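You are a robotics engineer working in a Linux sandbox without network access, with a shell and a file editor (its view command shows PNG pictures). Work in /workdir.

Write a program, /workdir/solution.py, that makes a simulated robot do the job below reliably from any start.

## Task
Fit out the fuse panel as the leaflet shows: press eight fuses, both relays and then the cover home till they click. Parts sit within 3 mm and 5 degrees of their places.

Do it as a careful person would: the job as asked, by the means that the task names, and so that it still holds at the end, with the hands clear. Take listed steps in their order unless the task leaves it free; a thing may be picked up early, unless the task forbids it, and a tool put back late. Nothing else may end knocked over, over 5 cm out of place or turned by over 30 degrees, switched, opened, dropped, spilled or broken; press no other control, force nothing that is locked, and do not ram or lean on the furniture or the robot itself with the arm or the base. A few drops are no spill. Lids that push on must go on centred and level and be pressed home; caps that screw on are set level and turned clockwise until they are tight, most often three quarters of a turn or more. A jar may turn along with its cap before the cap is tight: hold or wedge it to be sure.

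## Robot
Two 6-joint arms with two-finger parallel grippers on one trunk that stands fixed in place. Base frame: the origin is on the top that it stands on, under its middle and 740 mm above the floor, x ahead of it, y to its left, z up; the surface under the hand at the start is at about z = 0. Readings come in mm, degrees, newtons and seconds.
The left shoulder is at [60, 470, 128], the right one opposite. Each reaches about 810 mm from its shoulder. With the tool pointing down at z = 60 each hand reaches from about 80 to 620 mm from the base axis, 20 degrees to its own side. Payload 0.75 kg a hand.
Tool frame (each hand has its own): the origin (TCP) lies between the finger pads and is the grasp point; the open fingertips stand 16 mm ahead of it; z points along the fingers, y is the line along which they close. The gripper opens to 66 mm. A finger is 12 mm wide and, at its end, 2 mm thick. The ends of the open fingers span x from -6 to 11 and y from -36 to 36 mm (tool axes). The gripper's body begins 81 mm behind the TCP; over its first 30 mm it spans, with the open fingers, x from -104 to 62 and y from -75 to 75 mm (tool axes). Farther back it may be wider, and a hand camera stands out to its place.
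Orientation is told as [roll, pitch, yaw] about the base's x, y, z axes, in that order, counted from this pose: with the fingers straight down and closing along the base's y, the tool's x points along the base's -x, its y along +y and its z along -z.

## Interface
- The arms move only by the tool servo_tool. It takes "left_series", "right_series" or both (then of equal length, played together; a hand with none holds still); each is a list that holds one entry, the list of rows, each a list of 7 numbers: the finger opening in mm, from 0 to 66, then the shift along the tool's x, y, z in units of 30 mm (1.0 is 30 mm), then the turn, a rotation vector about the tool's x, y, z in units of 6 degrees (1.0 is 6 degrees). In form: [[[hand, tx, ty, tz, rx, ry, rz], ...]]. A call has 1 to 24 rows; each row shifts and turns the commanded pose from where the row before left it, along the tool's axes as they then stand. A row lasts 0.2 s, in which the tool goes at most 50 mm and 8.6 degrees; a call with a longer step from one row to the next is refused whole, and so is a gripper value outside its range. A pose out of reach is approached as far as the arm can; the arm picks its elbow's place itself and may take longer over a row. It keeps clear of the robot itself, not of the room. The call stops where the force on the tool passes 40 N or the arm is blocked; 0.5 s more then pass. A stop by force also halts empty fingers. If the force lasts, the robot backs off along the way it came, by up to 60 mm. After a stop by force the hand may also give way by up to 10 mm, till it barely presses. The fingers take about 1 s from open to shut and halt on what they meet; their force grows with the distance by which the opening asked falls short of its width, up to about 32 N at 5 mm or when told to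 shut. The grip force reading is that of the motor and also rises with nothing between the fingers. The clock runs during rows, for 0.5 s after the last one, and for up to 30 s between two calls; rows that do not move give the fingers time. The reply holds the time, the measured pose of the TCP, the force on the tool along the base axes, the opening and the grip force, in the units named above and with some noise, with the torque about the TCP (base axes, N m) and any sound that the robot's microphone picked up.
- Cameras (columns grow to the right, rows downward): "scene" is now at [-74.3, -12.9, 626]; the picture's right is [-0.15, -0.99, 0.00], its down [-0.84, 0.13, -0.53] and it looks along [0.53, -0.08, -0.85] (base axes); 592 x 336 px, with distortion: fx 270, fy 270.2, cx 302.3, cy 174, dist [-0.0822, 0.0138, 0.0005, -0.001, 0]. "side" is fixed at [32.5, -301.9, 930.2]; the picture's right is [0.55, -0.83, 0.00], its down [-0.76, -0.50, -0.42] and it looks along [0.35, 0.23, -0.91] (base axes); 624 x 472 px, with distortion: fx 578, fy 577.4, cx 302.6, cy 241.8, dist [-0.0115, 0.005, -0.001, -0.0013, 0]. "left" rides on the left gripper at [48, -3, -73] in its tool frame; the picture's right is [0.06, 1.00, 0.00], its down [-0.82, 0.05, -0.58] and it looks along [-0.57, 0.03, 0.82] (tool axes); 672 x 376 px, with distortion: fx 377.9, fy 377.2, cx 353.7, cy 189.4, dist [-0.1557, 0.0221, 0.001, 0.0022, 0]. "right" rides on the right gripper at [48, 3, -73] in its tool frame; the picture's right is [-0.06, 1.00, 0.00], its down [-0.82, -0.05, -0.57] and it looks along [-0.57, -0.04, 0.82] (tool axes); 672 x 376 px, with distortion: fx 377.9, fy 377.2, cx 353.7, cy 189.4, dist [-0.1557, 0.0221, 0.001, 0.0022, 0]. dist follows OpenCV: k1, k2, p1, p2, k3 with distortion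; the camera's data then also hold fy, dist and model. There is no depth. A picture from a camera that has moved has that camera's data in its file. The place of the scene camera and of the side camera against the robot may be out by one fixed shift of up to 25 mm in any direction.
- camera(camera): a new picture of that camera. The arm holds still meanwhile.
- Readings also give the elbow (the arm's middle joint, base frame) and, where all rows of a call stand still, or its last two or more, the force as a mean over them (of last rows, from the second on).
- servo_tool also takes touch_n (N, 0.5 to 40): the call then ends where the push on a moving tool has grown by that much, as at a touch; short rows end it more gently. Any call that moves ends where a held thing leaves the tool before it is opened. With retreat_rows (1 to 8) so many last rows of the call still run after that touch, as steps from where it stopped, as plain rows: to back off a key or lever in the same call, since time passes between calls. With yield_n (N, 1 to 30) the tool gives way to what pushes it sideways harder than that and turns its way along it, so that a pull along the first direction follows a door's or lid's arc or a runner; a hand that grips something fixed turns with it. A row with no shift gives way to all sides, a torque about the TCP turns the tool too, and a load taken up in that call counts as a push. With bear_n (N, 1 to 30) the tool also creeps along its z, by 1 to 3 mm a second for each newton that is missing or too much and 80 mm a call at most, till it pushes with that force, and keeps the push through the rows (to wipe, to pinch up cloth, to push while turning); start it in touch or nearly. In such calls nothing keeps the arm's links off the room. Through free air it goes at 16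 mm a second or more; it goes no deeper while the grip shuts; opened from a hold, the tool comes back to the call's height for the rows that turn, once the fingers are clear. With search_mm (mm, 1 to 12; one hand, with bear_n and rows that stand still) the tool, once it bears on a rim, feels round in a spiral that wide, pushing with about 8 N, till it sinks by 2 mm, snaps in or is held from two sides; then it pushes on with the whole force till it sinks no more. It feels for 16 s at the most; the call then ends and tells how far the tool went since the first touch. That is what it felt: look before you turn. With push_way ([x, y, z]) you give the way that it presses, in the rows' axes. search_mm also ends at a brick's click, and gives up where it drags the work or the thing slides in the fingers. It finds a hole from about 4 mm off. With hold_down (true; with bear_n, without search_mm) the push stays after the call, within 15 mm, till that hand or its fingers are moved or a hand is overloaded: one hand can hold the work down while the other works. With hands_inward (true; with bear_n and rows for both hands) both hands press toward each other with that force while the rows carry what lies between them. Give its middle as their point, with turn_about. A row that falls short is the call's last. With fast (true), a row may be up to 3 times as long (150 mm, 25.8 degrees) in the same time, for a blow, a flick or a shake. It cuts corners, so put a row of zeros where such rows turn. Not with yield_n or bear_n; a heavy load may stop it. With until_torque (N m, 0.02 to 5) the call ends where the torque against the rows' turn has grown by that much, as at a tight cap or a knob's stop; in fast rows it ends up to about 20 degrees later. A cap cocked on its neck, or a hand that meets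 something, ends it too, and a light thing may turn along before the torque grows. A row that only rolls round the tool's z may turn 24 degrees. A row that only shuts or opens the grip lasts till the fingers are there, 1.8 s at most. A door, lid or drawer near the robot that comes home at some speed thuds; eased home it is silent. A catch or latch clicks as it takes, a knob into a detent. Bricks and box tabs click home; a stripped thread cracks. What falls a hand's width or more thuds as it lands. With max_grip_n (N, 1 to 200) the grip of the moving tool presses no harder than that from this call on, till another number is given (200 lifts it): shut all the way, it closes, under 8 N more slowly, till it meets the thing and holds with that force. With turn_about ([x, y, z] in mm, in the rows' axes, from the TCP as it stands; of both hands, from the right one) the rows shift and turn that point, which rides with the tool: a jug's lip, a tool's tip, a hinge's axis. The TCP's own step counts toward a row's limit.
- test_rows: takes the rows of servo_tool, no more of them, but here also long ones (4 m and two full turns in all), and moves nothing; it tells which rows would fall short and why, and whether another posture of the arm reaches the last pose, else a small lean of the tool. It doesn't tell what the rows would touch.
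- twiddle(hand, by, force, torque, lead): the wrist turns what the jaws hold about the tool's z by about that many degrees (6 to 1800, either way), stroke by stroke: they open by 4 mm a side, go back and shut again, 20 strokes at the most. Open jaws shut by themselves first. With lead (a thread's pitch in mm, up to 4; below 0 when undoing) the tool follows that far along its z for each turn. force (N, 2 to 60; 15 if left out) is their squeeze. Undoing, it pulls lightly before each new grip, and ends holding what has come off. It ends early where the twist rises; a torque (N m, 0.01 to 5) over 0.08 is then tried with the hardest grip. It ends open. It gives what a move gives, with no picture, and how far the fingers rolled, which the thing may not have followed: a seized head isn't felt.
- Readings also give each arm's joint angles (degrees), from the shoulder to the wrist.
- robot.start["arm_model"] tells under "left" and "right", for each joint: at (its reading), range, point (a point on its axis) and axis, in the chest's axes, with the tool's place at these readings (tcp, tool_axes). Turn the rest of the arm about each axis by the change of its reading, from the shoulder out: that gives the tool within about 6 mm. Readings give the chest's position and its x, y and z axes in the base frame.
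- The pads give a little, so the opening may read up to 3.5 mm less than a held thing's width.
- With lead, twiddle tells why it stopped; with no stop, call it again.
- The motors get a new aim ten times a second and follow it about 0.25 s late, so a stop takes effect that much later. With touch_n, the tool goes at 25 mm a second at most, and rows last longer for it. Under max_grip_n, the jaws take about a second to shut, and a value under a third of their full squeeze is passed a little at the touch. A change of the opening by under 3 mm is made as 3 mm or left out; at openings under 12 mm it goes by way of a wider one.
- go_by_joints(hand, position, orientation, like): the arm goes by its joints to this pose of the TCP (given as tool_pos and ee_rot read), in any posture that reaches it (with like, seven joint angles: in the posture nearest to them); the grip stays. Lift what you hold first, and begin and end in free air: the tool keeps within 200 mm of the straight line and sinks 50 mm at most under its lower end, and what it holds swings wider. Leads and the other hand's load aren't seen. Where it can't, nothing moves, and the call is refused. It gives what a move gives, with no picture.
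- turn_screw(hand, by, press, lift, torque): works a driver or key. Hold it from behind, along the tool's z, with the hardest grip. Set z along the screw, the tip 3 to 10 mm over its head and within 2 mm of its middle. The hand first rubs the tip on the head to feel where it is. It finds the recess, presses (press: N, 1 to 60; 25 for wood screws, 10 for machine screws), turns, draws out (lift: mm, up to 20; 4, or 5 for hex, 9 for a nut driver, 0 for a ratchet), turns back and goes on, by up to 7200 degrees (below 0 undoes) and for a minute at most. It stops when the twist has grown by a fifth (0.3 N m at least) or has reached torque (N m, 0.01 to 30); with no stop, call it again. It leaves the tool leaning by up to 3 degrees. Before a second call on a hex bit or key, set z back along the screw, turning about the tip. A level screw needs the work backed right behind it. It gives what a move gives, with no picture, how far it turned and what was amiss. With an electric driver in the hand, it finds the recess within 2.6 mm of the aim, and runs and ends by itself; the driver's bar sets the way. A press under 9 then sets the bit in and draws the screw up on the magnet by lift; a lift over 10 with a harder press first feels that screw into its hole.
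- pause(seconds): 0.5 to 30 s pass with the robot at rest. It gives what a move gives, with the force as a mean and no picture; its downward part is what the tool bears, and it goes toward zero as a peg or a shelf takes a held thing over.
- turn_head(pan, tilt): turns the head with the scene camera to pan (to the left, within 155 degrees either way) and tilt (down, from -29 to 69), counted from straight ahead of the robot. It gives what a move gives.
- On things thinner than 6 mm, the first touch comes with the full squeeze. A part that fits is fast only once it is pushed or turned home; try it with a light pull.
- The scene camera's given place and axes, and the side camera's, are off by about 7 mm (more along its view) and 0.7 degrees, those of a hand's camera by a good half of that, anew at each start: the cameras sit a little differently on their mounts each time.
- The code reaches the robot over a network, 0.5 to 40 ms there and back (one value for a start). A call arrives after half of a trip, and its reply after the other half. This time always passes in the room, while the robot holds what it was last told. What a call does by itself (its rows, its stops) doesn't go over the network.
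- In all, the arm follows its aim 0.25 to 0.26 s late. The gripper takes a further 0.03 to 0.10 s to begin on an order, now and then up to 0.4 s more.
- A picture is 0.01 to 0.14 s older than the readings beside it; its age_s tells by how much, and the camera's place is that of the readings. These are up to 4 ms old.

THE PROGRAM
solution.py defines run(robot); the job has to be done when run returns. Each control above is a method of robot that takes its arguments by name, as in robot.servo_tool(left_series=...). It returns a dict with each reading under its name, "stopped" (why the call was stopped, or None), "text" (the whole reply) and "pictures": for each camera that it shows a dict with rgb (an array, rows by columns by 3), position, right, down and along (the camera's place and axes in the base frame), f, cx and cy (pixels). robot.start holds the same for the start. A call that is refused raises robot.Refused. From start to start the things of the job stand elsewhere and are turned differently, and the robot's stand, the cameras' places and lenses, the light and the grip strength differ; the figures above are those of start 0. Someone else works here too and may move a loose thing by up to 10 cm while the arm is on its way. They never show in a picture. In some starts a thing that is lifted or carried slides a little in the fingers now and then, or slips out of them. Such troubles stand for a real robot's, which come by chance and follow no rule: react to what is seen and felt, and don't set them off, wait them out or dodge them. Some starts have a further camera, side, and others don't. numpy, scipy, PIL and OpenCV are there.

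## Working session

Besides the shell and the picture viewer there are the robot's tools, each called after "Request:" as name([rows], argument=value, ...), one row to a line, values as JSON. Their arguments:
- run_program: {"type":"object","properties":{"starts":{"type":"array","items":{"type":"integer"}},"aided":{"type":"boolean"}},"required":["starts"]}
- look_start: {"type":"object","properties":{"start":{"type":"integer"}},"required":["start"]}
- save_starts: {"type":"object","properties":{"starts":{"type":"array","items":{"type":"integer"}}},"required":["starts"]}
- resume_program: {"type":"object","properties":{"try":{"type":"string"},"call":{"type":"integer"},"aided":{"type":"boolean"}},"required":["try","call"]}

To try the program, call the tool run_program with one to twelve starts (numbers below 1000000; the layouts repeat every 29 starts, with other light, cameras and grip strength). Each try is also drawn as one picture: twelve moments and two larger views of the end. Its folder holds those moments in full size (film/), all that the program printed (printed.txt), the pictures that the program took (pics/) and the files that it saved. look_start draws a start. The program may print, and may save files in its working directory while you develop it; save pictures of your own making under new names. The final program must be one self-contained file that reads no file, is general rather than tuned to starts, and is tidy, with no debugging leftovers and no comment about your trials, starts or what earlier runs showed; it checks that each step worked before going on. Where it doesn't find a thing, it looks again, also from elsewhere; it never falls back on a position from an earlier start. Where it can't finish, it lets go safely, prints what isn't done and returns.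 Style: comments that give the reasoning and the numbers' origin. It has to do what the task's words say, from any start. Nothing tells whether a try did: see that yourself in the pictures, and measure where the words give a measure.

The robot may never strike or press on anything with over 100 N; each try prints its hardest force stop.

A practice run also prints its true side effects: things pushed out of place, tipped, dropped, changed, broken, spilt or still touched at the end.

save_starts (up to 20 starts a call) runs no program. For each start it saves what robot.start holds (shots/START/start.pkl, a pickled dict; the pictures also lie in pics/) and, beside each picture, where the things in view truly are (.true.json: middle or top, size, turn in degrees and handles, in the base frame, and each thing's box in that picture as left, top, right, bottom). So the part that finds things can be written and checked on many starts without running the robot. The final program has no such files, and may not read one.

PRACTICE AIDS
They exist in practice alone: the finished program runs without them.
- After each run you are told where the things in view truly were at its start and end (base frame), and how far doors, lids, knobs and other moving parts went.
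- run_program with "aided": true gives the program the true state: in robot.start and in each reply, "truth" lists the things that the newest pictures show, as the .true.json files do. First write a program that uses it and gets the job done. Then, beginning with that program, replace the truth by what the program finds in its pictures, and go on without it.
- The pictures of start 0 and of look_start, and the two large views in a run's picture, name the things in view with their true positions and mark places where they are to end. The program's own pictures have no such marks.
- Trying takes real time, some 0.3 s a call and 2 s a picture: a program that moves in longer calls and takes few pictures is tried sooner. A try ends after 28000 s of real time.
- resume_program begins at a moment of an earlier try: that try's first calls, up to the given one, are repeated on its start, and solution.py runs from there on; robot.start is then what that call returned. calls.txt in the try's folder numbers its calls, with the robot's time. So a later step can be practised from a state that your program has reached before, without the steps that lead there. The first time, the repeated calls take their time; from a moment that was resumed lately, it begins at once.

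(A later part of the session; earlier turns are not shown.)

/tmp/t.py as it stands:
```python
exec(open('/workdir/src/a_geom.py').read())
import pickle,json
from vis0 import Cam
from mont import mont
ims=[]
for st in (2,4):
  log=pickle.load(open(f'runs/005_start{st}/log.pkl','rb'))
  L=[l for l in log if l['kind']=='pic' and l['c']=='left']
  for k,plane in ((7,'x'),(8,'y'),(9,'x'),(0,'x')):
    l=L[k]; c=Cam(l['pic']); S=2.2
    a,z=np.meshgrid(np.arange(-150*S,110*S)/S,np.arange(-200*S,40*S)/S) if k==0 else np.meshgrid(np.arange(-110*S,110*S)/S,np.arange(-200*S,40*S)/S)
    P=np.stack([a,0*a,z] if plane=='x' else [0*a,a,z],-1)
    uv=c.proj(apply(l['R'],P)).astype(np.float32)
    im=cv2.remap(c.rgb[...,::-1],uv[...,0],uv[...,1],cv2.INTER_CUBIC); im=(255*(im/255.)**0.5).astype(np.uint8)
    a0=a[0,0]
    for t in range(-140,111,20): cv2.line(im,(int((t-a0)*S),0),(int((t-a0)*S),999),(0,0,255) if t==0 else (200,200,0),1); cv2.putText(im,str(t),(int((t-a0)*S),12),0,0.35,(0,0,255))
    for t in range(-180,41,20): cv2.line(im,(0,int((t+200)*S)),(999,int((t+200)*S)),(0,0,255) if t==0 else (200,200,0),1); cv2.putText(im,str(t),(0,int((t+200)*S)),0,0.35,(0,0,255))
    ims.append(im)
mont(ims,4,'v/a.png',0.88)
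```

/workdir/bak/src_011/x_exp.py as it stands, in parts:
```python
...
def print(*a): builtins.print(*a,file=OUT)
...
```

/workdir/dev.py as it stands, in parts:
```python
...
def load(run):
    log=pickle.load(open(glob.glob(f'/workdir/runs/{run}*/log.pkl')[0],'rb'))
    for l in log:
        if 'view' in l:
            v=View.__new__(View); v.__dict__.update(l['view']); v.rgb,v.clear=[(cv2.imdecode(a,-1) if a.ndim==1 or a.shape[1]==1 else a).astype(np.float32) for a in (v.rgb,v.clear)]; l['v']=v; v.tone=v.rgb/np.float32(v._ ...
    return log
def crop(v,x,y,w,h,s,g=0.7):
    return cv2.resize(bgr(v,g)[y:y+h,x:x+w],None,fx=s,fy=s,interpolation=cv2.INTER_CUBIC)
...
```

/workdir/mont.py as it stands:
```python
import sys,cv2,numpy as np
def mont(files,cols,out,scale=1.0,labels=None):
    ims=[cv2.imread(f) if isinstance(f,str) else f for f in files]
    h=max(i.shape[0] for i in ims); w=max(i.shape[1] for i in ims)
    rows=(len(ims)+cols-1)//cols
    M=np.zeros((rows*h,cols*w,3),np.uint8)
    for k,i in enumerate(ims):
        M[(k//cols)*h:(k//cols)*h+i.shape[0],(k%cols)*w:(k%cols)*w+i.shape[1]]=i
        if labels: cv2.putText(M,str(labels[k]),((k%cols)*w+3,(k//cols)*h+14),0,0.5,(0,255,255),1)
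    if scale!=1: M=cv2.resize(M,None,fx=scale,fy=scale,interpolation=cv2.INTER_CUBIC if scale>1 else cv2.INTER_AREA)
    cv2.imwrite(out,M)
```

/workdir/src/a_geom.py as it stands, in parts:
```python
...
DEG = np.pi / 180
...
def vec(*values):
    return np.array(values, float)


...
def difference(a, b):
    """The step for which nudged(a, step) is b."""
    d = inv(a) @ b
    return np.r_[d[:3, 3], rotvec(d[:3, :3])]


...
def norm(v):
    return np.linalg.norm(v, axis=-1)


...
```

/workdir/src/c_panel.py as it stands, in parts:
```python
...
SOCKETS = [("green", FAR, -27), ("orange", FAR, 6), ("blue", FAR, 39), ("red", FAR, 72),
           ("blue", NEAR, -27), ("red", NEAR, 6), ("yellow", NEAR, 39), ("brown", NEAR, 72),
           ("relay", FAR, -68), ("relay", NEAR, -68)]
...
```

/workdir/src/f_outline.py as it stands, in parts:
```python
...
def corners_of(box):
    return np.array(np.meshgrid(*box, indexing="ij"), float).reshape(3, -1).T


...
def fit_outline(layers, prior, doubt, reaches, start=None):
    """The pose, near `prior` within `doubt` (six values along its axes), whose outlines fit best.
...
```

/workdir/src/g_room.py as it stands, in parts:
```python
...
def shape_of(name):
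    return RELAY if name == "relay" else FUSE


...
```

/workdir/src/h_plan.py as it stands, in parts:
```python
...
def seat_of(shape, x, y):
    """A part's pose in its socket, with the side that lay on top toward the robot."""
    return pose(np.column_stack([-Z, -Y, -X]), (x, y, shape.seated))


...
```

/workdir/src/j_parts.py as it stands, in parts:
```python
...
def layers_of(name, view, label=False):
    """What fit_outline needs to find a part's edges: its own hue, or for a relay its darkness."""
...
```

```bash
cd /workdir && cat src/q_job.py src/x_log.py; cat ed.py dg.py show.py dev.py t_plan.py
```

```text
# ---------------------------------------------------------------- the job

class Job:
    def __init__(self, robot):
        self.robot = robot
        self.room = Room(self.find_panel())
        self.all_arms = [Arm(robot, side, self.room) for side in ("right", "left")]
        self.arms = []  # those that are calibrated
        self.last_seen = {}  # where to look first for a thing that has gone missing

    def find_panel(self):
        picture = self.robot.start["pictures"]["scene"]
        for pan, tilt in ((0, 58), (-25, 52), (25, 52), (0, 45)):
            score, panel, _ = match_panel(View(picture), (150, 550), (-350, 350), np.arange(-30, 31, 3) * DEG)
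            if score > 0.6:
                return panel
            self.robot.turn_head(pan=pan, tilt=tilt)
            picture = self.robot.camera(camera="scene")["pictures"]["scene"]
        raise Setback("the panel was not found")

    def get_ready(self):
        room = self.room
        TAG[0] = 'cal'  #D
        for arm in reversed(self.all_arms):
            park_others(self.all_arms, arm, room)
            calibrate(arm, room)
            self.arms.insert(0, arm)
        TAG[0] = 'leaflet'  #D
        views = []
        for _ in range(2):
            views.append(close_look(self.arms, room, apply(room.leaflet, DRAWING).mean(0) + 30 * X, 300, views))
            found = views[-1] and find_leaflet(views, room.leaflet)
            dbg('leaflet', None if found is None else (found[:2, 3], yaw_of(found) / DEG))  #D
            if found is not None:
                room.leaflet = found
                break

    def find(self, name):
        """Make sure that all things of that name are known: look where it was last, then everywhere."""
        TAG[0] = 'search'  #D
        near = [(self.last_seen.pop(name), 130, 260)] if name in self.last_seen else []
        for middle, radius, distance in near + [(np.zeros(3), 900, 300), (np.zeros(3), 900, 240)]:
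            if self.room.lacks(name) or self.room.holder is None:
                search(self.arms, self.room, middle, radius, distance)

    def forget(self, thing, place):
        if thing is COVER:
            self.room.cover, self.last_seen["cover"] = None, place
        elif thing in self.room.parts:
            self.room.parts.remove(thing)
            self.last_seen[thing.name] = place

    def make_safe(self):
        """After a setback: lift the hands clear, and lay down what they still hold."""
        for arm in self.arms:
            arm.trim = np.eye(4)
            if arm.held is not None and arm.gap < 1.5:
                self.forget(arm.held, arm.hand[:3, 3])
                arm.held, arm.load = None, np.zeros((0, 3))
            arm.play(raised(arm, arm.hand, min(arm.hand[2, 3] + 50, TRAVEL_HEIGHT))[1:], 0 if arm.held else max(arm.gap + 6, arm.gap_aim))
            arm.resume()
            if arm.held is not None and arm.held is not COVER:
                part, gap = arm.held, opening(arm.gap, 5)
                puts = (laid_down(part.shape, arm.hand, arm.hand @ arm.in_hand, lying) for lying in open_places(self.room, part))
                lay_down(self.arms, arm, self.room, next(put for put in puts if self.room.allows(arm, put, gap, part)), gap)

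    def move_one(self, parts, ways):
        """Lay one of the parts ready; failing that, carry or drag it into the open."""
        room = self.room
        goals = [(part, stagings(arm, room, part, grip)) for arm, grip in ways for part in parts]
        goals += [(part, islice(open_places(room, part), 0, None, 7)) for part in parts]
        for part, places in goals:
            plan = plan_fetch(nearest_first(self.arms, part.middle), room, part, list(islice(places, 60)))
            if plan:
                self.current = part
                dbg('fetch', part.name, part.middle, plan[0].side, 'gap', round(plan[2], 1), 'lean', round(np.arcsin(plan[1][2, 0]) / DEG), '->', plan[3][:3, 3])  #D
                return fetch(self.arms, room, part, *plan)
        for part in parts:
            plan = plan_drag(nearest_first(self.arms, part.middle), room, part)
            if plan:
                self.current = part
                dbg('DRAG', part.name, part.middle, plan[0].side, plan[1][:3, 2], plan[2])  #D
                return drag(self.arms, room, part, *plan)
        raise Setback("no way to pick the part up")

    def bring(self, name, ways):
        """Fetch a part of that name till one lies ready for one of the ways to take it: (part, arm, grip)."""
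        room = self.room
        for _ in range(5):
            parts = sorted((part for part in room.parts if part.name == name and not part.home), key=lambda part: part.failures)
            for part in parts:
                for arm, grip in ways:
                    if lies_ready(arm, room, part, grip):
                        return part, arm, grip
            self.move_one(parts, ways)
        raise Setback("the part does not come to lie as it should")

    def fill(self, name, x, y):
        room, seat = self.room, seat_of(shape_of(name), x, y)
        self.find(name)
        part, arm, grip = self.bring(name, fittings(self.arms, shape_of(name), seat))
        self.current = part
        dbg('take', name, part.middle, arm.side, round(np.arcsin(-grip[2, 0]) / DEG))  #D
        park_others(self.arms, arm, room)
        take(arm, room, part, grip)
        clicked = insert(arm, room, part, seat)
        let_go(arm, opening(2 * part.shape.half[1], 3), 45)
        arm.trim, part.pose = np.eye(4), seat
        TAG[0] = 'up'; refit(Part(name, seat), arm.look(), np.eye(3), LYING)  #D
        part.home = clicked or poke(self.arms, room, part)
        dbg('RESULT', name, x, y, clicked, part.home)  #D
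        part.home = True  #D

    def close(self):
        room = self.room
        self.find("cover")
        self.current = COVER
        arm, grip, seat = plan_cover(self.arms[::-1], room, room.cover, COVER_SEATS)
        dbg('cover', arm.side, round(np.arcsin(grip[2, 0]) / DEG))  #D
        grip = take_cover(self.arms, arm, room, grip)
        clicked = fit_on(arm, room, grip, seat)
        let_go(arm, COVER_GAP, 60)
        arm.trim, room.cover = np.eye(4), seat
        dbg('RESULT cover', clicked); arm.look()  #D

    def persist(self, step, *args):
        for _ in range(4):
            self.current = None
            try:
                return step(*args)
            except Setback as setback:
                print("Setback:", setback)
                dbg('SETBACK', repr(setback))  #D
                if isinstance(setback, Missing):
                    self.forget(self.current, self.room.cover[:3, 3] if self.current is COVER else self.current.middle)
                self.make_safe()


def run(robot):
    job = Job(robot)
    job.get_ready()
    for socket in SOCKETS:
        job.persist(job.fill, *socket)
    job.persist(job.close)
    for arm in job.arms:
        park(arm, job.room)

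import pickle,time,builtins
LOG=[]; TAG=['']; OUT=open('out.txt','w',buffering=1); NOW=[0]
np.set_printoptions(precision=2,suppress=True,linewidth=200)
def dbg(*a): builtins.print('%.0f'%NOW[0],*a,file=OUT)
_read,_look,_learn,_tips=Arm.read,Arm.look,Arm.learn,Arm.find_tips
def rd(R,r):
    _read(R,r); NOW[0]=r['time_s']
    if r.get('heard'): dbg('heard',r['heard'])
    if r.get('stopped'): dbg('STOPPED',r['stopped'][:80])
    if hasattr(R,'trim'): LOG.append(dict(kind='mv',side=R.side,tag=TAG[0],q=R.q,aim=R.aim,hand=R.hand,aimed=R.hand_at(R.aim),F=R.force,gap=R.gap,t=r['time_s']))
def lk(R):
    v=_look(R); d={k:x for k,x in v.__dict__.items() if k in('focal','middle','dist','given','pose')}
    d['grey']=R.grey; d['rgb']=cv2.imencode('.png',v.rgb.astype(np.uint8))[1]; d['clear']=cv2.imencode('.png',v.clear.astype(np.uint8))[1]
    LOG.append(dict(kind='pic',side=R.side,tag=TAG[0],view=d,q=R.q,hand=R.hand,tips=R.tips,gap=R.gap,t=NOW[0])); return v
def ln(R,v):
    d=difference(R.hand,v.pose@R.tips); _learn(R,v)
    [l for l in LOG if l['kind']=='pic'][-1]['fitted']=v.pose
def tp(R,v):
    ok=_tips(R,v); dbg('tips',ok,(R.mount@R.tips)[:3,3],'res',np.abs([difference(R.hand_at(q),s)/np.repeat((1,DEG),3) for q,s in R.sightings]).max(0),R.model[6:12]/DEG); return ok
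Arm.read,Arm.look,Arm.learn,Arm.find_tips=rd,lk,ln,tp
def note(**k): [l for l in LOG if l['kind']=='pic'][-1].update(k)
_run=run
def run(robot):
    try: _run(robot)
    except Exception:
        import traceback; dbg(traceback.format_exc()); raise
    finally: pickle.dump(LOG,open('log.pkl','wb')); dbg('END cpu',round(time.process_time()))
def rd(f): return open('/workdir/src/'+f).read()
def wr(f,s): open('/workdir/src/'+f,'w').write(s)
def sub(f,a,b):
    s=rd(f); assert a in s,(f,a); wr(f,s.replace(a,b))
def repl(f,a,b,new):
    """replace from the text a up to (not including) the text b; b None = to the end"""
    s=rd(f); i=s.index(a); j=len(s) if b is None else s.index(b,i+1); wr(f,s[:i]+new+s[j:])
import sys,re,glob
def nums(s): return [float(x) for x in re.findall(r'-?\d+\.?\d*(?:e-?\d+)?',s)]
for run in sys.argv[1:]:
  for d in sorted(glob.glob('runs/%s*'%run)):
    print('==',d); cur=''
    def flush():
        global cur
        if cur: print(cur[:260]); cur=''
    last=None
    for l in open(d+'/out.txt'):
        t,_,r=l.strip().partition(' '); r=r.strip(); w=r.split(' ')[0]
        if last and w!=last[0] and w!='heard': cur+=last[1]; last=None
        if w=='fetch': cur+=' F%s%s'%(r.split(']')[1].split()[0][0],'' if 'lean 0' in r else '(l%s)'%r.split('lean ')[1].split()[0])
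        elif w=='take': cur=t+' '+r.split()[1][:3]+cur+' T%s%s'%(r.split()[-2][0],r.split()[-1])
        elif w=='sunk': n=nums(r); cur+=' s%.1f/%.1f'%((n[0]**2+n[1]**2)**.5,n[2]) if (n[0]**2+n[1]**2)**.5>1.2 or abs(n[2])>1 else ''
        elif w=='grip' and 'None' not in r: n=nums(r); cur+=' g%+.1f,%+.1f'%(n[3]-n[0],n[5]-n[2])
        elif w=='sits': n=nums(r); cur+=' m%.1f'%((n[0]**2+n[1]**2)**.5)
        elif w=='fix': n=nums(r); cur+=' w%d:%.1f'%(n[0],(n[1]**2+n[2]**2)**.5)
        elif w=='refit':
            n=nums(r.split(']')[-2]); s=max(nums(r.split('[')[1])); tag=r.split()[1]
            if tag!='up' and (s<0.6 or (tag in('ins','lift') and (abs(n[4])>3 or abs(n[0])>2.5 or abs(n[2])>2.5))): cur+=' !%s(%.2f %.1f %.1f p%.0f)'%(tag,s,n[0],n[2],n[4])
        elif w=='down' and len(nums(r))==7: n=nums(r); cur+='' if last else ' d[%.1f,%.1f]'%(n[1],n[2]); last=(w,'>[%.1f,%.1f]%.1f'%tuple(n[1:4]))
        elif w=='press': n=nums(r); last=(w,' p%d/%.0fN'%(n[0],n[6]))
        elif w=='heard': cur+='' if 'snap' in r or 'click' in r else ' HEARD:'+r[6:40]
        elif w=='RESULT': cur+=' OK' if r.endswith('True True') else ' '+r; flush()
        elif w in('SETBACK','STOPPED','MISSED','END','leaflet','DRAG','drag') and not (w=='leaflet' and 'None' not in r): 
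            if w=='MISSED': cur+=' MISSED'
            else: flush(); print(t,r[:150])
    flush()
from dev import *
# show.py run t0 t1 [zoom] : pictures between two times, with the fitted part drawn in
run,t0,t1=sys.argv[1],float(sys.argv[2]),float(sys.argv[3]); z=float(sys.argv[4]) if len(sys.argv)>4 else 0; tags=sys.argv[5:]
ims=[]
for l in load(run):
    if l['kind']=='pic' and t0<=l['t']<=t1 and (not tags or l['tag'] in tags):
        v=l['v']; v.pose=l.get('fitted',v.pose); x,y,w,h,s=0,0,672,376,0.66
        if z:
            c=v.project(apply(l['part'],(6,0,0))) if 'part' in l else vec(336,150); w=h=int(330/z); x,y=np.clip(c-w/2,0,(672-w,376-h)).astype(int); s=z
        im=crop(v,x,y,w,h,s,0.7)
        if 'part' in l: draw_box(im,v,l['part'],*shape_of(l['name']).body.T,(0,255,255),x,y,s)
        if 'cover' in l: draw_box(im,v,l['cover'],*np.array(COVER).T,(0,255,255),x,y,s); draw_box(im,v,l['cover'],*np.array(COVER_HANDLE).T,(0,255,255),x,y,s)
        if l['tag'] in('ins','poke','fit') and not z: draw_mask(im,v,x,y,s); draw_pts(im,v.project(np.c_[WORDS[:,:2],np.full(20,40)]),(0,0,255),x,y,s,1.5)
        cv2.putText(im,'%s %.0f %s'%(l['tag'],l['t'],l['side'][0]),(3,12),0,.45,(0,255,0)); ims.append(im)
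mont(ims[:16 if z else 12],4 if z else 3,'v/a.png')
import glob,pickle,time,json,sys
for _f in sorted(glob.glob('/workdir/src/[a-v]_*.py')): exec(compile(open(_f).read(),_f,'exec'))
from mont import mont
np.set_printoptions(precision=2,suppress=True,linewidth=200)
def start(i): return pickle.load(open(f'/workdir/shots/{i}/start.pkl','rb'))
def bgr(v,g=1.0): return (255*(np.clip(v.rgb[...,::-1],0,255)/255)**g).astype(np.uint8).copy()
def load(run):
    log=pickle.load(open(glob.glob(f'/workdir/runs/{run}*/log.pkl')[0],'rb'))
    for l in log:
        if 'view' in l:
            v=View.__new__(View); v.__dict__.update(l['view']); v.rgb,v.clear=[(cv2.imdecode(a,-1) if a.ndim==1 or a.shape[1]==1 else a).astype(np.float32) for a in (v.rgb,v.clear)]; l['v']=v; v.tone=v.rgb/np.float32(v.__dict__.get('grey',128))
    return log
def crop(v,x,y,w,h,s,g=0.7):
    return cv2.resize(bgr(v,g)[y:y+h,x:x+w],None,fx=s,fy=s,interpolation=cv2.INTER_CUBIC)
import itertools
def draw_box(im,v,P,lo,hi,col,x,y,s,cam=None):
    C=np.array(list(itertools.product(*zip(lo,hi))),float)
    for a,b in itertools.combinations(range(8),2):
        if bin(a^b).count('1')==1:
            uv=(v.project(apply(P,np.linspace(C[a],C[b],8)),cam)-(x,y)+0.5)*s-0.5
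            cv2.polylines(im,[(uv*16).astype(np.int32)],False,col,1,cv2.LINE_AA,4)
def draw_pts(im,uv,col,x,y,s,r=2):
    for p in np.reshape(uv,(-1,2)): cv2.circle(im,tuple((((p-(x,y)+0.5)*s-0.5)*16).astype(int).tolist()),int(r*16),col,-1,cv2.LINE_AA,4)
def draw_mask(im,v,x,y,s):
    for c in cv2.findContours((v.clear<0.5).astype(np.uint8),cv2.RETR_LIST,cv2.CHAIN_APPROX_NONE)[0]:
        cv2.polylines(im,[((c[:,0]-(x,y)+0.5)*s).astype(np.int32)],True,(255,0,255),1)
RUNS=[r.split('/')[-1] for r in sorted(glob.glob('/workdir/runs/01[45]_*'))]
KINDS=('green','orange','blue','red','yellow','brown','relay')
def truth_of(log):
    T=[l for l in log if l['kind']=='truth'][0]; toW=inv(flat_pose(355,T['py'],0)); room=Room(inv(toW)); parts=[]; found={}
    for t in T['things']:
        c=apply(toW,t['centre']); n=t['name'].split()[0]
        if n in KINDS: parts.append((n,c,t))
        if t['name']=='fuse holder': room.holder=flat_pose(*c[:2],(t['yaw']+90)*DEG)
        if n=='clear': room.cover=flat_pose(*c[:2],t['yaw']*DEG)
        if n=='leaflet' and abs(c[1])<200: room.leaflet=flat_pose(*c[:2],(t['yaw']+90)*DEG)@pose(place=(-96.5,0,0))
    return room,parts
dbg=lambda *a:print('   ',*a)
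TAG=['']
def note(**k): pass
from dev import *
import truth
class Stub:
    def __init__(s,i): s.start=start(i)
    def go_by_joints(s,**k): return s.start
PY={0:-10,3:-10,6:-10,7:-110,11:-110,25:-110,27:-110,13:-160}
def world(i):
    py=PY.get(i%29,-60); panel=flat_pose(355,py,0); room=Room(panel); room.leaflet=flat_pose(177,0,0); toW=inv(panel); rb=Stub(i)
    for t in truth.things(i):
        c=apply(toW,t['centre']); n=t['name'].split()[0]
        if n in KINDS:
            p=Part(n,None); p.pose=pose(rot(Z*(t['yaw']+90)*DEG)@rot(Y*(t['tilt']-90)*DEG),c)@pose(place=(-p.shape.whole[0,1]/2,0,0)); p.t=t
            if t['tilt']==90: p.pose[2,3]=p.shape.half[2]
            if all(norm(p.middle-o.middle)>3 for o in room.parts): room.parts.append(p)
        if t['name']=='fuse holder': room.holder=flat_pose(*c[:2],(t['yaw']+90)*DEG)
        if n=='clear': room.cover=flat_pose(*c[:2],t['yaw']*DEG)
        if n=='leaflet' and abs(c[1])<200: room.leaflet=flat_pose(*c[:2],(t['yaw']+90)*DEG)@pose(place=(-96.5,0,0))
    return [Arm(rb,s,room) for s in('right','left')],room
if __name__=='__main__':
  from itertools import islice
  for i in map(int,sys.argv[1:]) if len(sys.argv)>1 else range(29):
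    arms,room=world(i); out=[]; t0=time.time()
    for n,x,y in SOCKETS:
        sh=shape_of(n); seat=seat_of(sh,x,y); ways=fittings(arms,sh,seat); parts=[p for p in room.parts if p.name==n and not p.home]
        if not parts: out.append('-'); continue
        if not ways: out.append('NOWAY'); continue
        done=None
        for p in parts:
            for a,g in ways:
                if not done and lies_ready(a,room,p,g): done=p; out.append(a.side[0].upper())
        for a,g in ways:
            for p in parts:
                if done: break
                goals=list(islice(stagings(a,room,p,g),40)); pl=plan_fetch(nearest_first(arms,p.middle),room,p,goals)
                if pl:
                    done=p; k=[j for j,o in enumerate(fetch_grips(p)) if np.allclose(o[0],pl[1]) and o[1]==pl[2]][0]; out.append(pl[0].side[0]+a.side[0].upper()+('%d'%k if k>5 else '')+('' if g[2,0]>-0.72 else '*'))
        if not done: done=parts[0]; out.append('FAIL(%s %s %s)'%(n,done.middle.round(),done.t['tilt']))
        done.pose=seat; done.home=True
    c=plan_cover(arms[::-1],room,room.cover,COVER_SEATS)
    print(i,' '.join(out),c and (c[0].side,round(np.arcsin(c[1][2,0])/DEG)),'%.0fs'%(time.time()-t0),flush=True)
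```

View /workdir/start0/pics/000_scene.png

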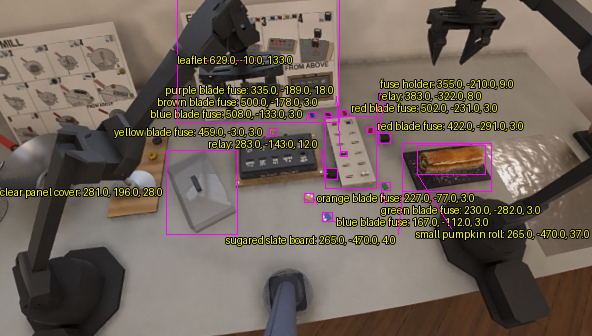

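```bash
cd /workdir && ls -lt *.py | head -8; cat t.py; echo ------; cat t2.py | head -40; python3 dg.py 017; ls runs; cat lint.py
```

```text
-rw-r--r-- 1 agent agent   919 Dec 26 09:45 t.py
-rw-r--r-- 1 agent agent 94890 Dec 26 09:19 solution.py
-rw-r--r-- 1 agent agent  1971 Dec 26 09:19 dg.py
-rw-r--r-- 1 agent agent   371 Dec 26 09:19 ed.py
-rw-r--r-- 1 agent agent  1181 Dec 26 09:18 show.py
-rw-r--r-- 1 agent agent  2419 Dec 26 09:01 dev.py
-rw-r--r-- 1 agent agent  2402 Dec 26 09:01 t_plan.py
-rw-r--r-- 1 agent agent  1247 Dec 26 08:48 t_sur.py
from dev import *
HEAD=[corners_of(((0,0),(-9.7,9.7),(-2.65,2.65)))]
rows=[]
for r in sorted(glob.glob('runs/01[67]_*')):
    log=[l for l in load(r.split('/')[1]) if l['kind']=='pic']; G=None
    for l in log:
        if l['tag']=='lift' and 'part' in l: G=inv(l['v'].pose@l['tips'])@l['part']; name=l['name']
        if l['tag']=='ins' and G is not None and 15<l['gap']<23:
            v=l['v']; hand=v.pose@l['tips']; P=hand@G; lay=layers_of(name,v,True)
            L=[lay[1]] if name=='relay' else [(v,lay[0][1],0.04,HEAD)]
            f,s=fit_outline(L,P,vec(.1,.7,2,1*DEG,1*DEG,1*DEG),(10,6,3,2))
            d=difference(P,f); out=[s[0],d[1],d[2],d[3]/DEG]
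            rows.append(out+[name=='relay'])
            if out[0]<.7 or abs(d[1])>.4 or abs(d[2])>.6: print(r[5:],round(l['t']),name,np.array(out))
rows=np.array(rows)
for k in(0,1): print(np.percentile(rows[rows[:,4]==k],(0,5,50,95,100),axis=0)[:,:4])
------
from dev import *
st=start(0); ch={s:Chain(st['arm_model'][s],st['chest position']) for s in('left','right')}
D=pickle.load(open('/tmp/D.pkl','rb'))
def torques(c,q):
    T=c.forward(q); el=c.elbow(q); wr=T[:3,3]-T[:3,2]*c.lengths[2]; fore=rot(Z*q[0])@rot(Y*(q[1]+q[2])); side=rot(Z*q[0])@Y
    axes=[Z,side,side,fore[:,2],fore@rot(Z*q[3])@Y,T[:3,2]]; pts=[c.shoulder,c.shoulder,el,wr,wr,wr]
    masses=[(1.0,apply(T,(-12,0,-130)),6),(0.7,(el+wr)/2,3),(0.9,(c.shoulder+el)/2,2)]
    return np.array([sum(np.cross(p-pts[j],-Z*9.8e-3*m)@axes[j] for m,p,n in masses if j<n) for j in range(6)])
def fit(d,kd,bd,k0=np.zeros(6),b0=np.zeros(6),use=None,t0=0.05):
    r,side,S,tips,mount,py=d; c=ch[side]; tau=[torques(c,q) for q,_,_ in S]; base0=inv(flat_pose(355,py,0))
    doubt=np.r_[30,30,2,vec(.2,.2,4,2,2,2,2,2,2)*DEG,6,6,6,vec(.6,.6,.6)*DEG,kd*DEG+1e-7,bd*DEG+1e-7]
    def miss(m):
        base=nudged(np.eye(4),m[:6])@base0; mo=nudged(mount,m[12:18])
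        return np.array([difference(p@tips,base@c.forward(q+m[6:12]+(m[18:24]+k0*DEG)*t+(m[24:]+b0*DEG)*np.tanh(t/t0))@mo@tips) for (q,p,_),t in zip(S,tau)])
    sc=np.repeat((.5,.3*DEG),3); m=solve(lambda m:np.r_[(miss(m)[:use]/sc).ravel(),m/doubt],np.zeros(30),doubt/100,3)
    return m,miss(m),np.array(tau)
o=np.zeros(6)
for name,kd,bd in (('none',o,o),('flex',vec(0,.5,.5,2,2,3),o),('lash',o,vec(0,0,0,1,1,1)),('both',vec(0,.5,.5,2,2,3),vec(0,0,0,1,1,1))):
    F=[fit(d,kd,bd) for d in D]; e=np.vstack([f[1] for f in F]); M=np.array([f[0] for f in F])
    print(name,'rms',np.sqrt((e**2).mean(0))/np.repeat((1,DEG),3),'max',norm(e[:,:3]).max(),'\n   k',M[:,18:24].mean(0)/DEG,M[:,18:24].std(0)/DEG,'b',M[:,24:].mean(0)/DEG,M[:,24:].std(0)/DEG)
print(np.percentile(np.vstack([f[2] for f in F]),(2,50,98),axis=0))
== runs/017_start0
332 gre Fr Tr45 g-0.6,-0.3 w4:0.6 w3:0.8 m1.1 d[0.2,0.1]>[0.5,1.2]7.0 p12/22N OK
402 ora Fr Tr45 g-0.0,-0.6 w5:0.6 w3:0.5 m0.1 d[-0.2,-0.9]>[0.2,0.9]5.5 p9/20N OK
437 blu Tr45 g-0.3,-0.4 w5:1.2 w2:0.5 m0.1 d[0.8,-0.4]>[0.3,1.2]5.2 p9/18N OK
467 red Tr45 g+0.6,-0.5 w3:1.0 w2:0.5 m0.2 d[0.5,0.4]>[0.3,0.8]6.0 p9/18N OK
530 blu Fr(l15) Tr45 g-0.2,-0.1 w10:0.3 w10:0.4 m0.4 d[-0.2,-0.2]>[-0.9,1.1]4.2 p12/21N OK
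592 red Fr Tr50 g-0.4,-0.3 w11:0.3 w9:0.1 m0.1 d[-0.1,-0.8]>[0.3,1.8]5.0 p9/19N OK
657 yel Fl(l15) Tl48 g-0.3,+0.0 w11:1.2 w12:0.4 m0.5 d[-0.3,0.2]>[0.0,-1.0]4.3 p9/18N OK
733 bro Fr(l15) Tl45 !t0(0.32 3.4 -1.1 p0) !lift(0.48 -0.4 -0.3 p0) g+0.0,-0.0 w9:1.7 w9:0.7 m0.5 d[-0.8,-0.6]>[0.8,-1.0]2.0 p9/21N OK
814 rel Fr Tr45 s1.3/-0.6 g-0.4,-0.5 w2:0.6 w3:0.2 m0.0 d[1.0,-0.5]>[0.6,1.2]6.7 p9/18N OK
880 rel Fr !pick(0.59 0.4 4.0 p0) Tr45 s0.7/-1.3 g-0.6,-0.8 w6:1.0 w7:0.5 m0.1 d[1.3,1.7]>[0.3,0.8]6.3 p12/20N OK
 s1.0/-1.9 w2:0.4 w2:1.7 w0:0.0 p9/21N RESULT cover True
958 END cpu 64
== runs/017_start13
349 gre Fr Tr45 g-0.4,-0.2 w9:0.9 w3:0.4 m0.0 d[-0.2,-1.8]>[3.0,1.5]5.2 p18/29N OK
419 ora Fr(l-15) Tr45 g+0.3,-0.2 w9:0.7 w2:0.3 m0.1 d[0.3,-0.2]>[0.6,0.7]4.3 p9/18N OK
456 blu Tr45 g+0.0,-0.3 w9:0.4 w2:0.4 m0.0 d[0.3,0.1]>[0.7,1.1]4.4 p9/19N OK
538 red Fr Tr45 g-0.5,+0.5 w8:0.5 w3:0.2 m0.2 d[0.8,-1.0]>[0.1,1.8]4.3 p9/16N OK
 Fr(l15)
582 SETBACK Missing('the fingers shut on nothing')
632 blu Fr s1.5/-1.4 Tr45 g+0.2,-0.5 w11:0.9 w11:0.3 m0.0 d[-0.1,-0.7]>[0.4,1.6]4.1 p9/17N OK
702 red Fr(l15) Tr45 g+1.0,-0.3 w12:0.8 w12:0.4 m0.1 d[0.2,-1.7]>[1.2,0.9]4.2 p9/16N OK
779 yel Fr Tr45 g+0.1,-0.0 w12:0.7 w11:0.2 m0.0 d[-0.7,0.0]>[0.2,1.8]4.3 p9/17N OK
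869 bro Fl Tr45 g-0.1,-0.1 w9:0.8 w9:0.1 m0.2 d[0.8,0.9]>[0.3,0.2]4.2 p9/18N OK
901 rel Tr45 s1.0/-3.0 g-0.6,-3.1 w5:1.0 w3:0.5 !ins(0.97 0.0 -2.1 p-5) m1.6
932 SETBACK Setback('the part has slid in the fingers')
995 rel Fr(l15) Tr45 g-0.8,-0.8 w8:1.0 w3:0.7 m0.1 d[0.3,-0.5]>[0.3,0.8]6.4 p9/18N OK
1054 rel Fr s1.2/-2.0 Tr45 s0.7/-1.1 g-1.3,-1.2 w11:1.2 w12:0.1 !ins(0.96 0.1 -2.0 p-5) m1.5
1076 SETBACK Setback('the part has slid in the fingers')
1119 rel Fr s1.1/-1.3 Tr45 g-0.2,+0.8 w11:1.4 w12:0.2 m0.0 d[0.1,0.1]>[0.3,1.4]4.3 p9/21N OK
 w4:0.4 w4:0.1 w4:0.0 p12/28N RESULT cover True
1195 END cpu 81
== runs/017_start3
350 gre Fr Tr45 g+0.0,-0.4 w4:0.4 w2:0.1 m0.1 d[0.5,-1.1]>[0.7,1.3]5.8 p9/17N OK
418 ora Fl(l-15) Tr45 g+0.6,+0.8 w6:0.3 w2:0.2 m0.3 d[-0.1,-1.6]>[0.6,1.0]6.4 p9/17N OK
490 blu Fr Tr45 g-0.3,+0.3 w5:0.9 w2:0.3 m0.3 d[-0.2,-0.2]>[-0.6,1.2]4.6 p9/20N OK
565 red Fr Tr45 s1.3/-0.6 g-0.8,-0.3 w4:1.0 w2:0.0 m0.0 d[0.4,1.9]>[0.2,0.5]8.0 p12/16N OK
640 blu Fl(l15) Tr45 g+1.1,-0.6 w10:0.8 w11:0.2 m0.3 d[-0.7,0.3]>[-0.7,0.3]12.1 p18/22N OK
706 red Fr Tr50 g-0.3,-0.3 w11:0.7 w11:0.5 m0.2 d[0.6,0.1]>[0.3,0.7]5.2 p9/17N OK
739 DRAG yellow [86.52 -9.37  2.46] right [ 0.    0.21 -0.98] [33.81 -9.06  0.  ]
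 s0.4/1.9
763 drag [-0.46  0.47  0.56] [-0.9 -1.7 19.1]
765 drag [16.76  7.31  0.69] [-12.6  -8.8  15.7]
792 yel Fr(l-15) s2.4/-0.6 Tl50 g+0.1,-0.3 w11:0.4 w11:0.1 m0.2 d[0.3,0.7]>[0.2,-1.2]4.2 p9/17N OK
865 bro Fr Tl48 !t0(0.55 0.3 0.1 p0) g-0.2,-0.1 w8:0.8 w9:0.5 !ins(0.59 1.0 -1.9 p-2) m0.6 d[-0.6,-1.6]>[0.5,-0.4]4.3 p9/16N OK
940 rel Fr(l15) s1.3/-1.5 Tr45 g-1.5,-1.1 w2:0.4 w2:0.4 m0.9 d[-0.2,-0.4]>[0.0,0.7]6.4 p12/25N OK
1005 rel Fr Tr45 g+0.3,+0.1 w8:1.5 w5:0.4 m0.4 d[-0.2,-1.0]>[0.0,0.8]6.2 p15/28N OK
 w4:1.0 w3:0.1 w3:0.1 p18/22N RESULT cover True
1093 END cpu 73
== runs/017_start7
330 gre Fr Tr45 g+0.0,-0.6 w4:1.0 w3:1.1 m0.2 d[-1.0,0.4]>[1.2,0.4]6.0 p18/27N OK
371 ora Tr45 !lift(1.00 -0.5 1.3 p3) g-1.2,+1.4 w5:0.5 w3:0.1 m0.2 d[-0.6,0.5]>[1.4,1.4]5.2 p9/19N OK
443 blu Fr Tr45 g-0.3,+0.1 w4:0.6 w2:0.2 m0.5 d[-0.9,-0.9]>[0.6,0.8]4.7 p9/19N OK
505 red Fr(l-15) Tr45 g-0.2,-0.9 w3:0.7 w3:0.2 m0.1 d[0.8,0.6]>[0.8,0.6]12.2 p12/16N OK
534 DRAG blue [-85.65 119.98   2.46] left [ 0.  0. -1.] [-24.75 -24.75   0.  ]
 s0.5/1.6
560 drag [-0.48 -1.08  0.61] [-2.7  5.2 16.7]
563 drag [ -4.33 -15.55   0.4 ] [-0.2 11.2 17.8]
601 blu Fr Tr45 g-0.0,-0.1 w8:1.3 w10:0.1 !ins(0.49 0.8 -1.7 p-6) m0.7 d[-0.1,-0.8]>[0.8,1.6]5.2 p21/34N w0:0.0 p24/33N RESULT blue -17.0 -27 False False
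683 red Fr Tr45 g-0.4,-0.5 w10:0.9 w9:0.3 m0.0 d[-0.4,-0.2]>[0.6,1.5]4.7 p9/17N OK
766 yel Fr Tr45 g-0.1,-0.1 w8:0.8 w8:0.4 m0.2 d[-0.1,-0.1]>[0.8,1.4]4.0 p9/16N OK
827 bro Fr Tr45 g-0.1,-0.2 w7:1.0 w7:0.2 m0.2 d[-0.1,-0.9]>[0.5,1.4]6.1 p9/14N OK
894 rel Fr Tr45 s1.5/-1.0 g-1.7,-2.0 w2:1.1 w2:0.8 m0.7 d[-0.9,-1.5]>[1.0,1.3]7.4 p12/27N MISSED w3:0.2 m0.4 d[0.3,-1.2]>[0.6,1.9]7.2 p12/28N MISSED w3:0.6 m0.5 d[-0.5,-0.6]>[0.6,1.1]6.6 p15/25N OK
983 rel Fr(l-30) s0.7/-1.5 Tr45 s1.3/-1.2 g-1.6,-1.7 w6:1.5 w5:0.3 m0.2 d[-0.2,-0.2]>[0.8,1.2]3.2 p12/34N OK
 w0:0.0 w2:1.2 w2:0.2 p12/16N RESULT cover True
1060 END cpu 74
003_start0
004_start1
004_start2
004_start4
005_start2
005_start4
006_start2
007_start2
008_start2
009_start2
010_start2
011_start2
012_start0
012_start12
014_start12
014_start13
014_start27
014_start7
015_start35
015_start39
015_start43
015_start47
015_start48
015_start50
015_start51
015_start57
016_start12
016_start13
016_start2
016_start7
017_start0
017_start13
017_start3
017_start7
import symtable,builtins,ast,sys,re
src=open('/workdir/solution.py').read(); top=symtable.symtable(src,'s','exec')
defined={s.get_name() for s in top.get_symbols() if s.is_assigned() or s.is_imported() or s.is_namespace()}|set(dir(builtins))
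used=set()
def walk(t):
    for s in t.get_symbols():
        if s.is_referenced() and (s.is_global() or t is top):
            used.add(s.get_name())
            if s.get_name() not in defined: print('UNDEFINED',s.get_name(),'in',t.get_name())
    for c in t.get_children(): walk(c)
walk(top)
if 'run' not in defined: print('NO run')
tree=ast.parse(src)
stored={n.attr for n in ast.walk(tree) if isinstance(n,ast.Attribute) and isinstance(n.ctx,ast.Store)}|{n.name for n in ast.walk(tree) if isinstance(n,ast.FunctionDef)}
for n in ast.walk(tree):
    if isinstance(n,ast.Attribute) and isinstance(n.value,ast.Name) and n.value.id in('arm','room','self','part','view','shape','job') and n.attr not in stored: print('ATTR?',n.value.id,n.attr,n.lineno)
if len(sys.argv)>1: print('unused',sorted(defined-used-set(dir(builtins))))
```

```bash
cd /workdir && grep -h heard runs/01[67]*/out.txt | cut -d' ' -f2- | sort | uniq -c; cat > t.py <<'E'
from dev import *
HEAD=[corners_of(((0,0),(-9.7,9.7),(-2.65,2.65)))]
rows=[]
for r in sorted(glob.glob('runs/01[67]_*')):
    log=[l for l in load(r.split('/')[1]) if l['kind']=='pic']; G=None
    for l in log:
        if l['tag']=='up' and 'part' in l:
            name=l['name']; v=l['v']
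            k=np.argmin([norm(l['part'][:2,3]-(x,y)) for _,x,y in SOCKETS]); P=seat_of(shape_of(name),*SOCKETS[k][1:])
            lay=layers_of(name,v,True)
            L=[lay[1]] if name=='relay' else [(v,lay[0][1],0.04,HEAD)]
            f,s=fit_outline(L,P,vec(1,1.5,1.5,2*DEG,1*DEG,1*DEG),(10,6,3,2))
            d=difference(P,f); out=[s[0],d[1],d[2],d[3]/DEG]
            rows.append(out+[name=='relay'])
            if out[0]<.75 or abs(d[1])>2 or abs(d[2])>2: print(r[5:],round(l['t']),name,np.array(out))
rows=np.array(rows)
for k in(0,1): print(np.percentile(rows[rows[:,4]==k],(0,5,50,95,100),axis=0)[:,:4])
E
python3 t.py; python3 show.py 017_start7 560 1100 0 up fit poke
```

```text
     69 heard snap
016_start13 464 blue [ 0.5   1.23 -0.21  0.44]
016_start13 629 blue [ 0.5   2.83 -1.11  0.76]
016_start2 876 brown [ 0.58  0.35 -0.55  0.77]
017_start0 773 brown [ 0.51  0.47  0.92 -0.52]
017_start3 905 brown [ 0.69 -1.09  0.67 -0.32]
017_start7 636 blue [0.31 2.67 4.22 1.05]
017_start7 860 brown [ 0.73 -0.83  0.13  0.16]
[[ 0.31 -1.4  -1.41 -0.52]
 [ 0.51 -1.14 -0.91 -0.31]
 [ 0.92 -0.49  0.11  0.18]
 [ 1.    0.77  1.21  0.78]
 [ 1.    2.83  4.22  1.05]]
[[ 1.   -1.27 -0.21 -0.38]
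 [ 1.   -1.22 -0.15 -0.32]
 [ 1.   -0.65  0.3  -0.02]
 [ 1.    0.24  0.71  0.5 ]
 [ 1.    0.47  0.72  0.63]]
```

View /workdir/v/a.png

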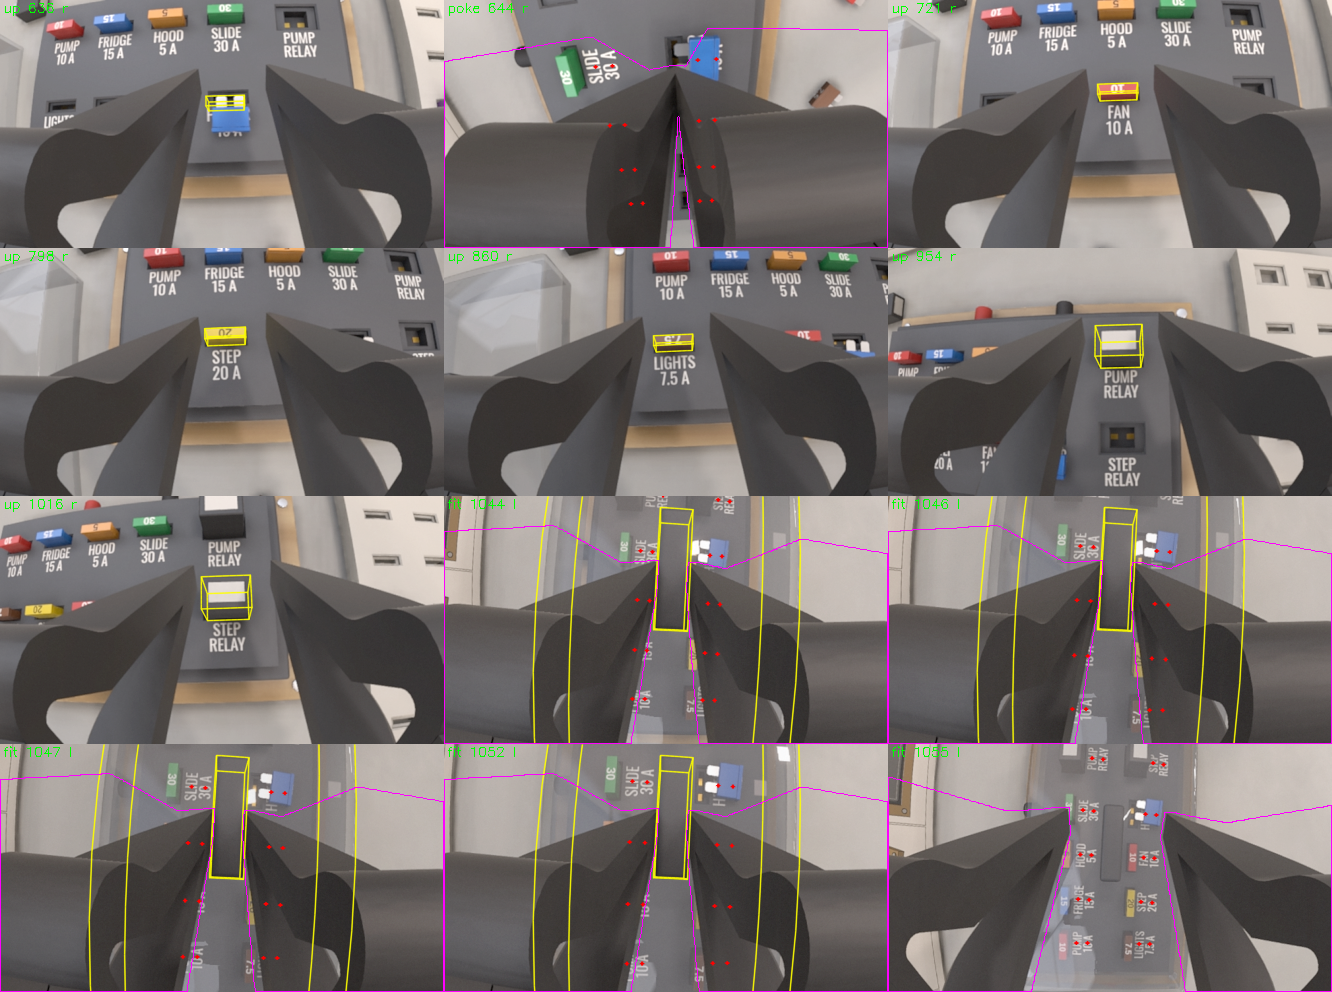

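```bash
cd /workdir && cat > t2.py <<'E'
from dev import *
ims=[]
for r in ('017_start0','017_start3'):
    log=[l for l in load(r) if l['kind']=='pic' and l['tag']=='leaflet']
    ims.append(crop(log[0]['v'],0,0,672,376,1.5,0.9))
mont(ims[:1],1,'v/a.png')
E
python3 t2.py; ls v | head -50
```

```text
D1.pkl
D2.pkl
D4.pkl
S.pkl
a.png
b.png
ba.pkl
c.png
cams.pkl
d.png
e1.png
e2.png
e3.png
e4.png
e5.png
panels.pkl
plate.npy
scatter.png
```

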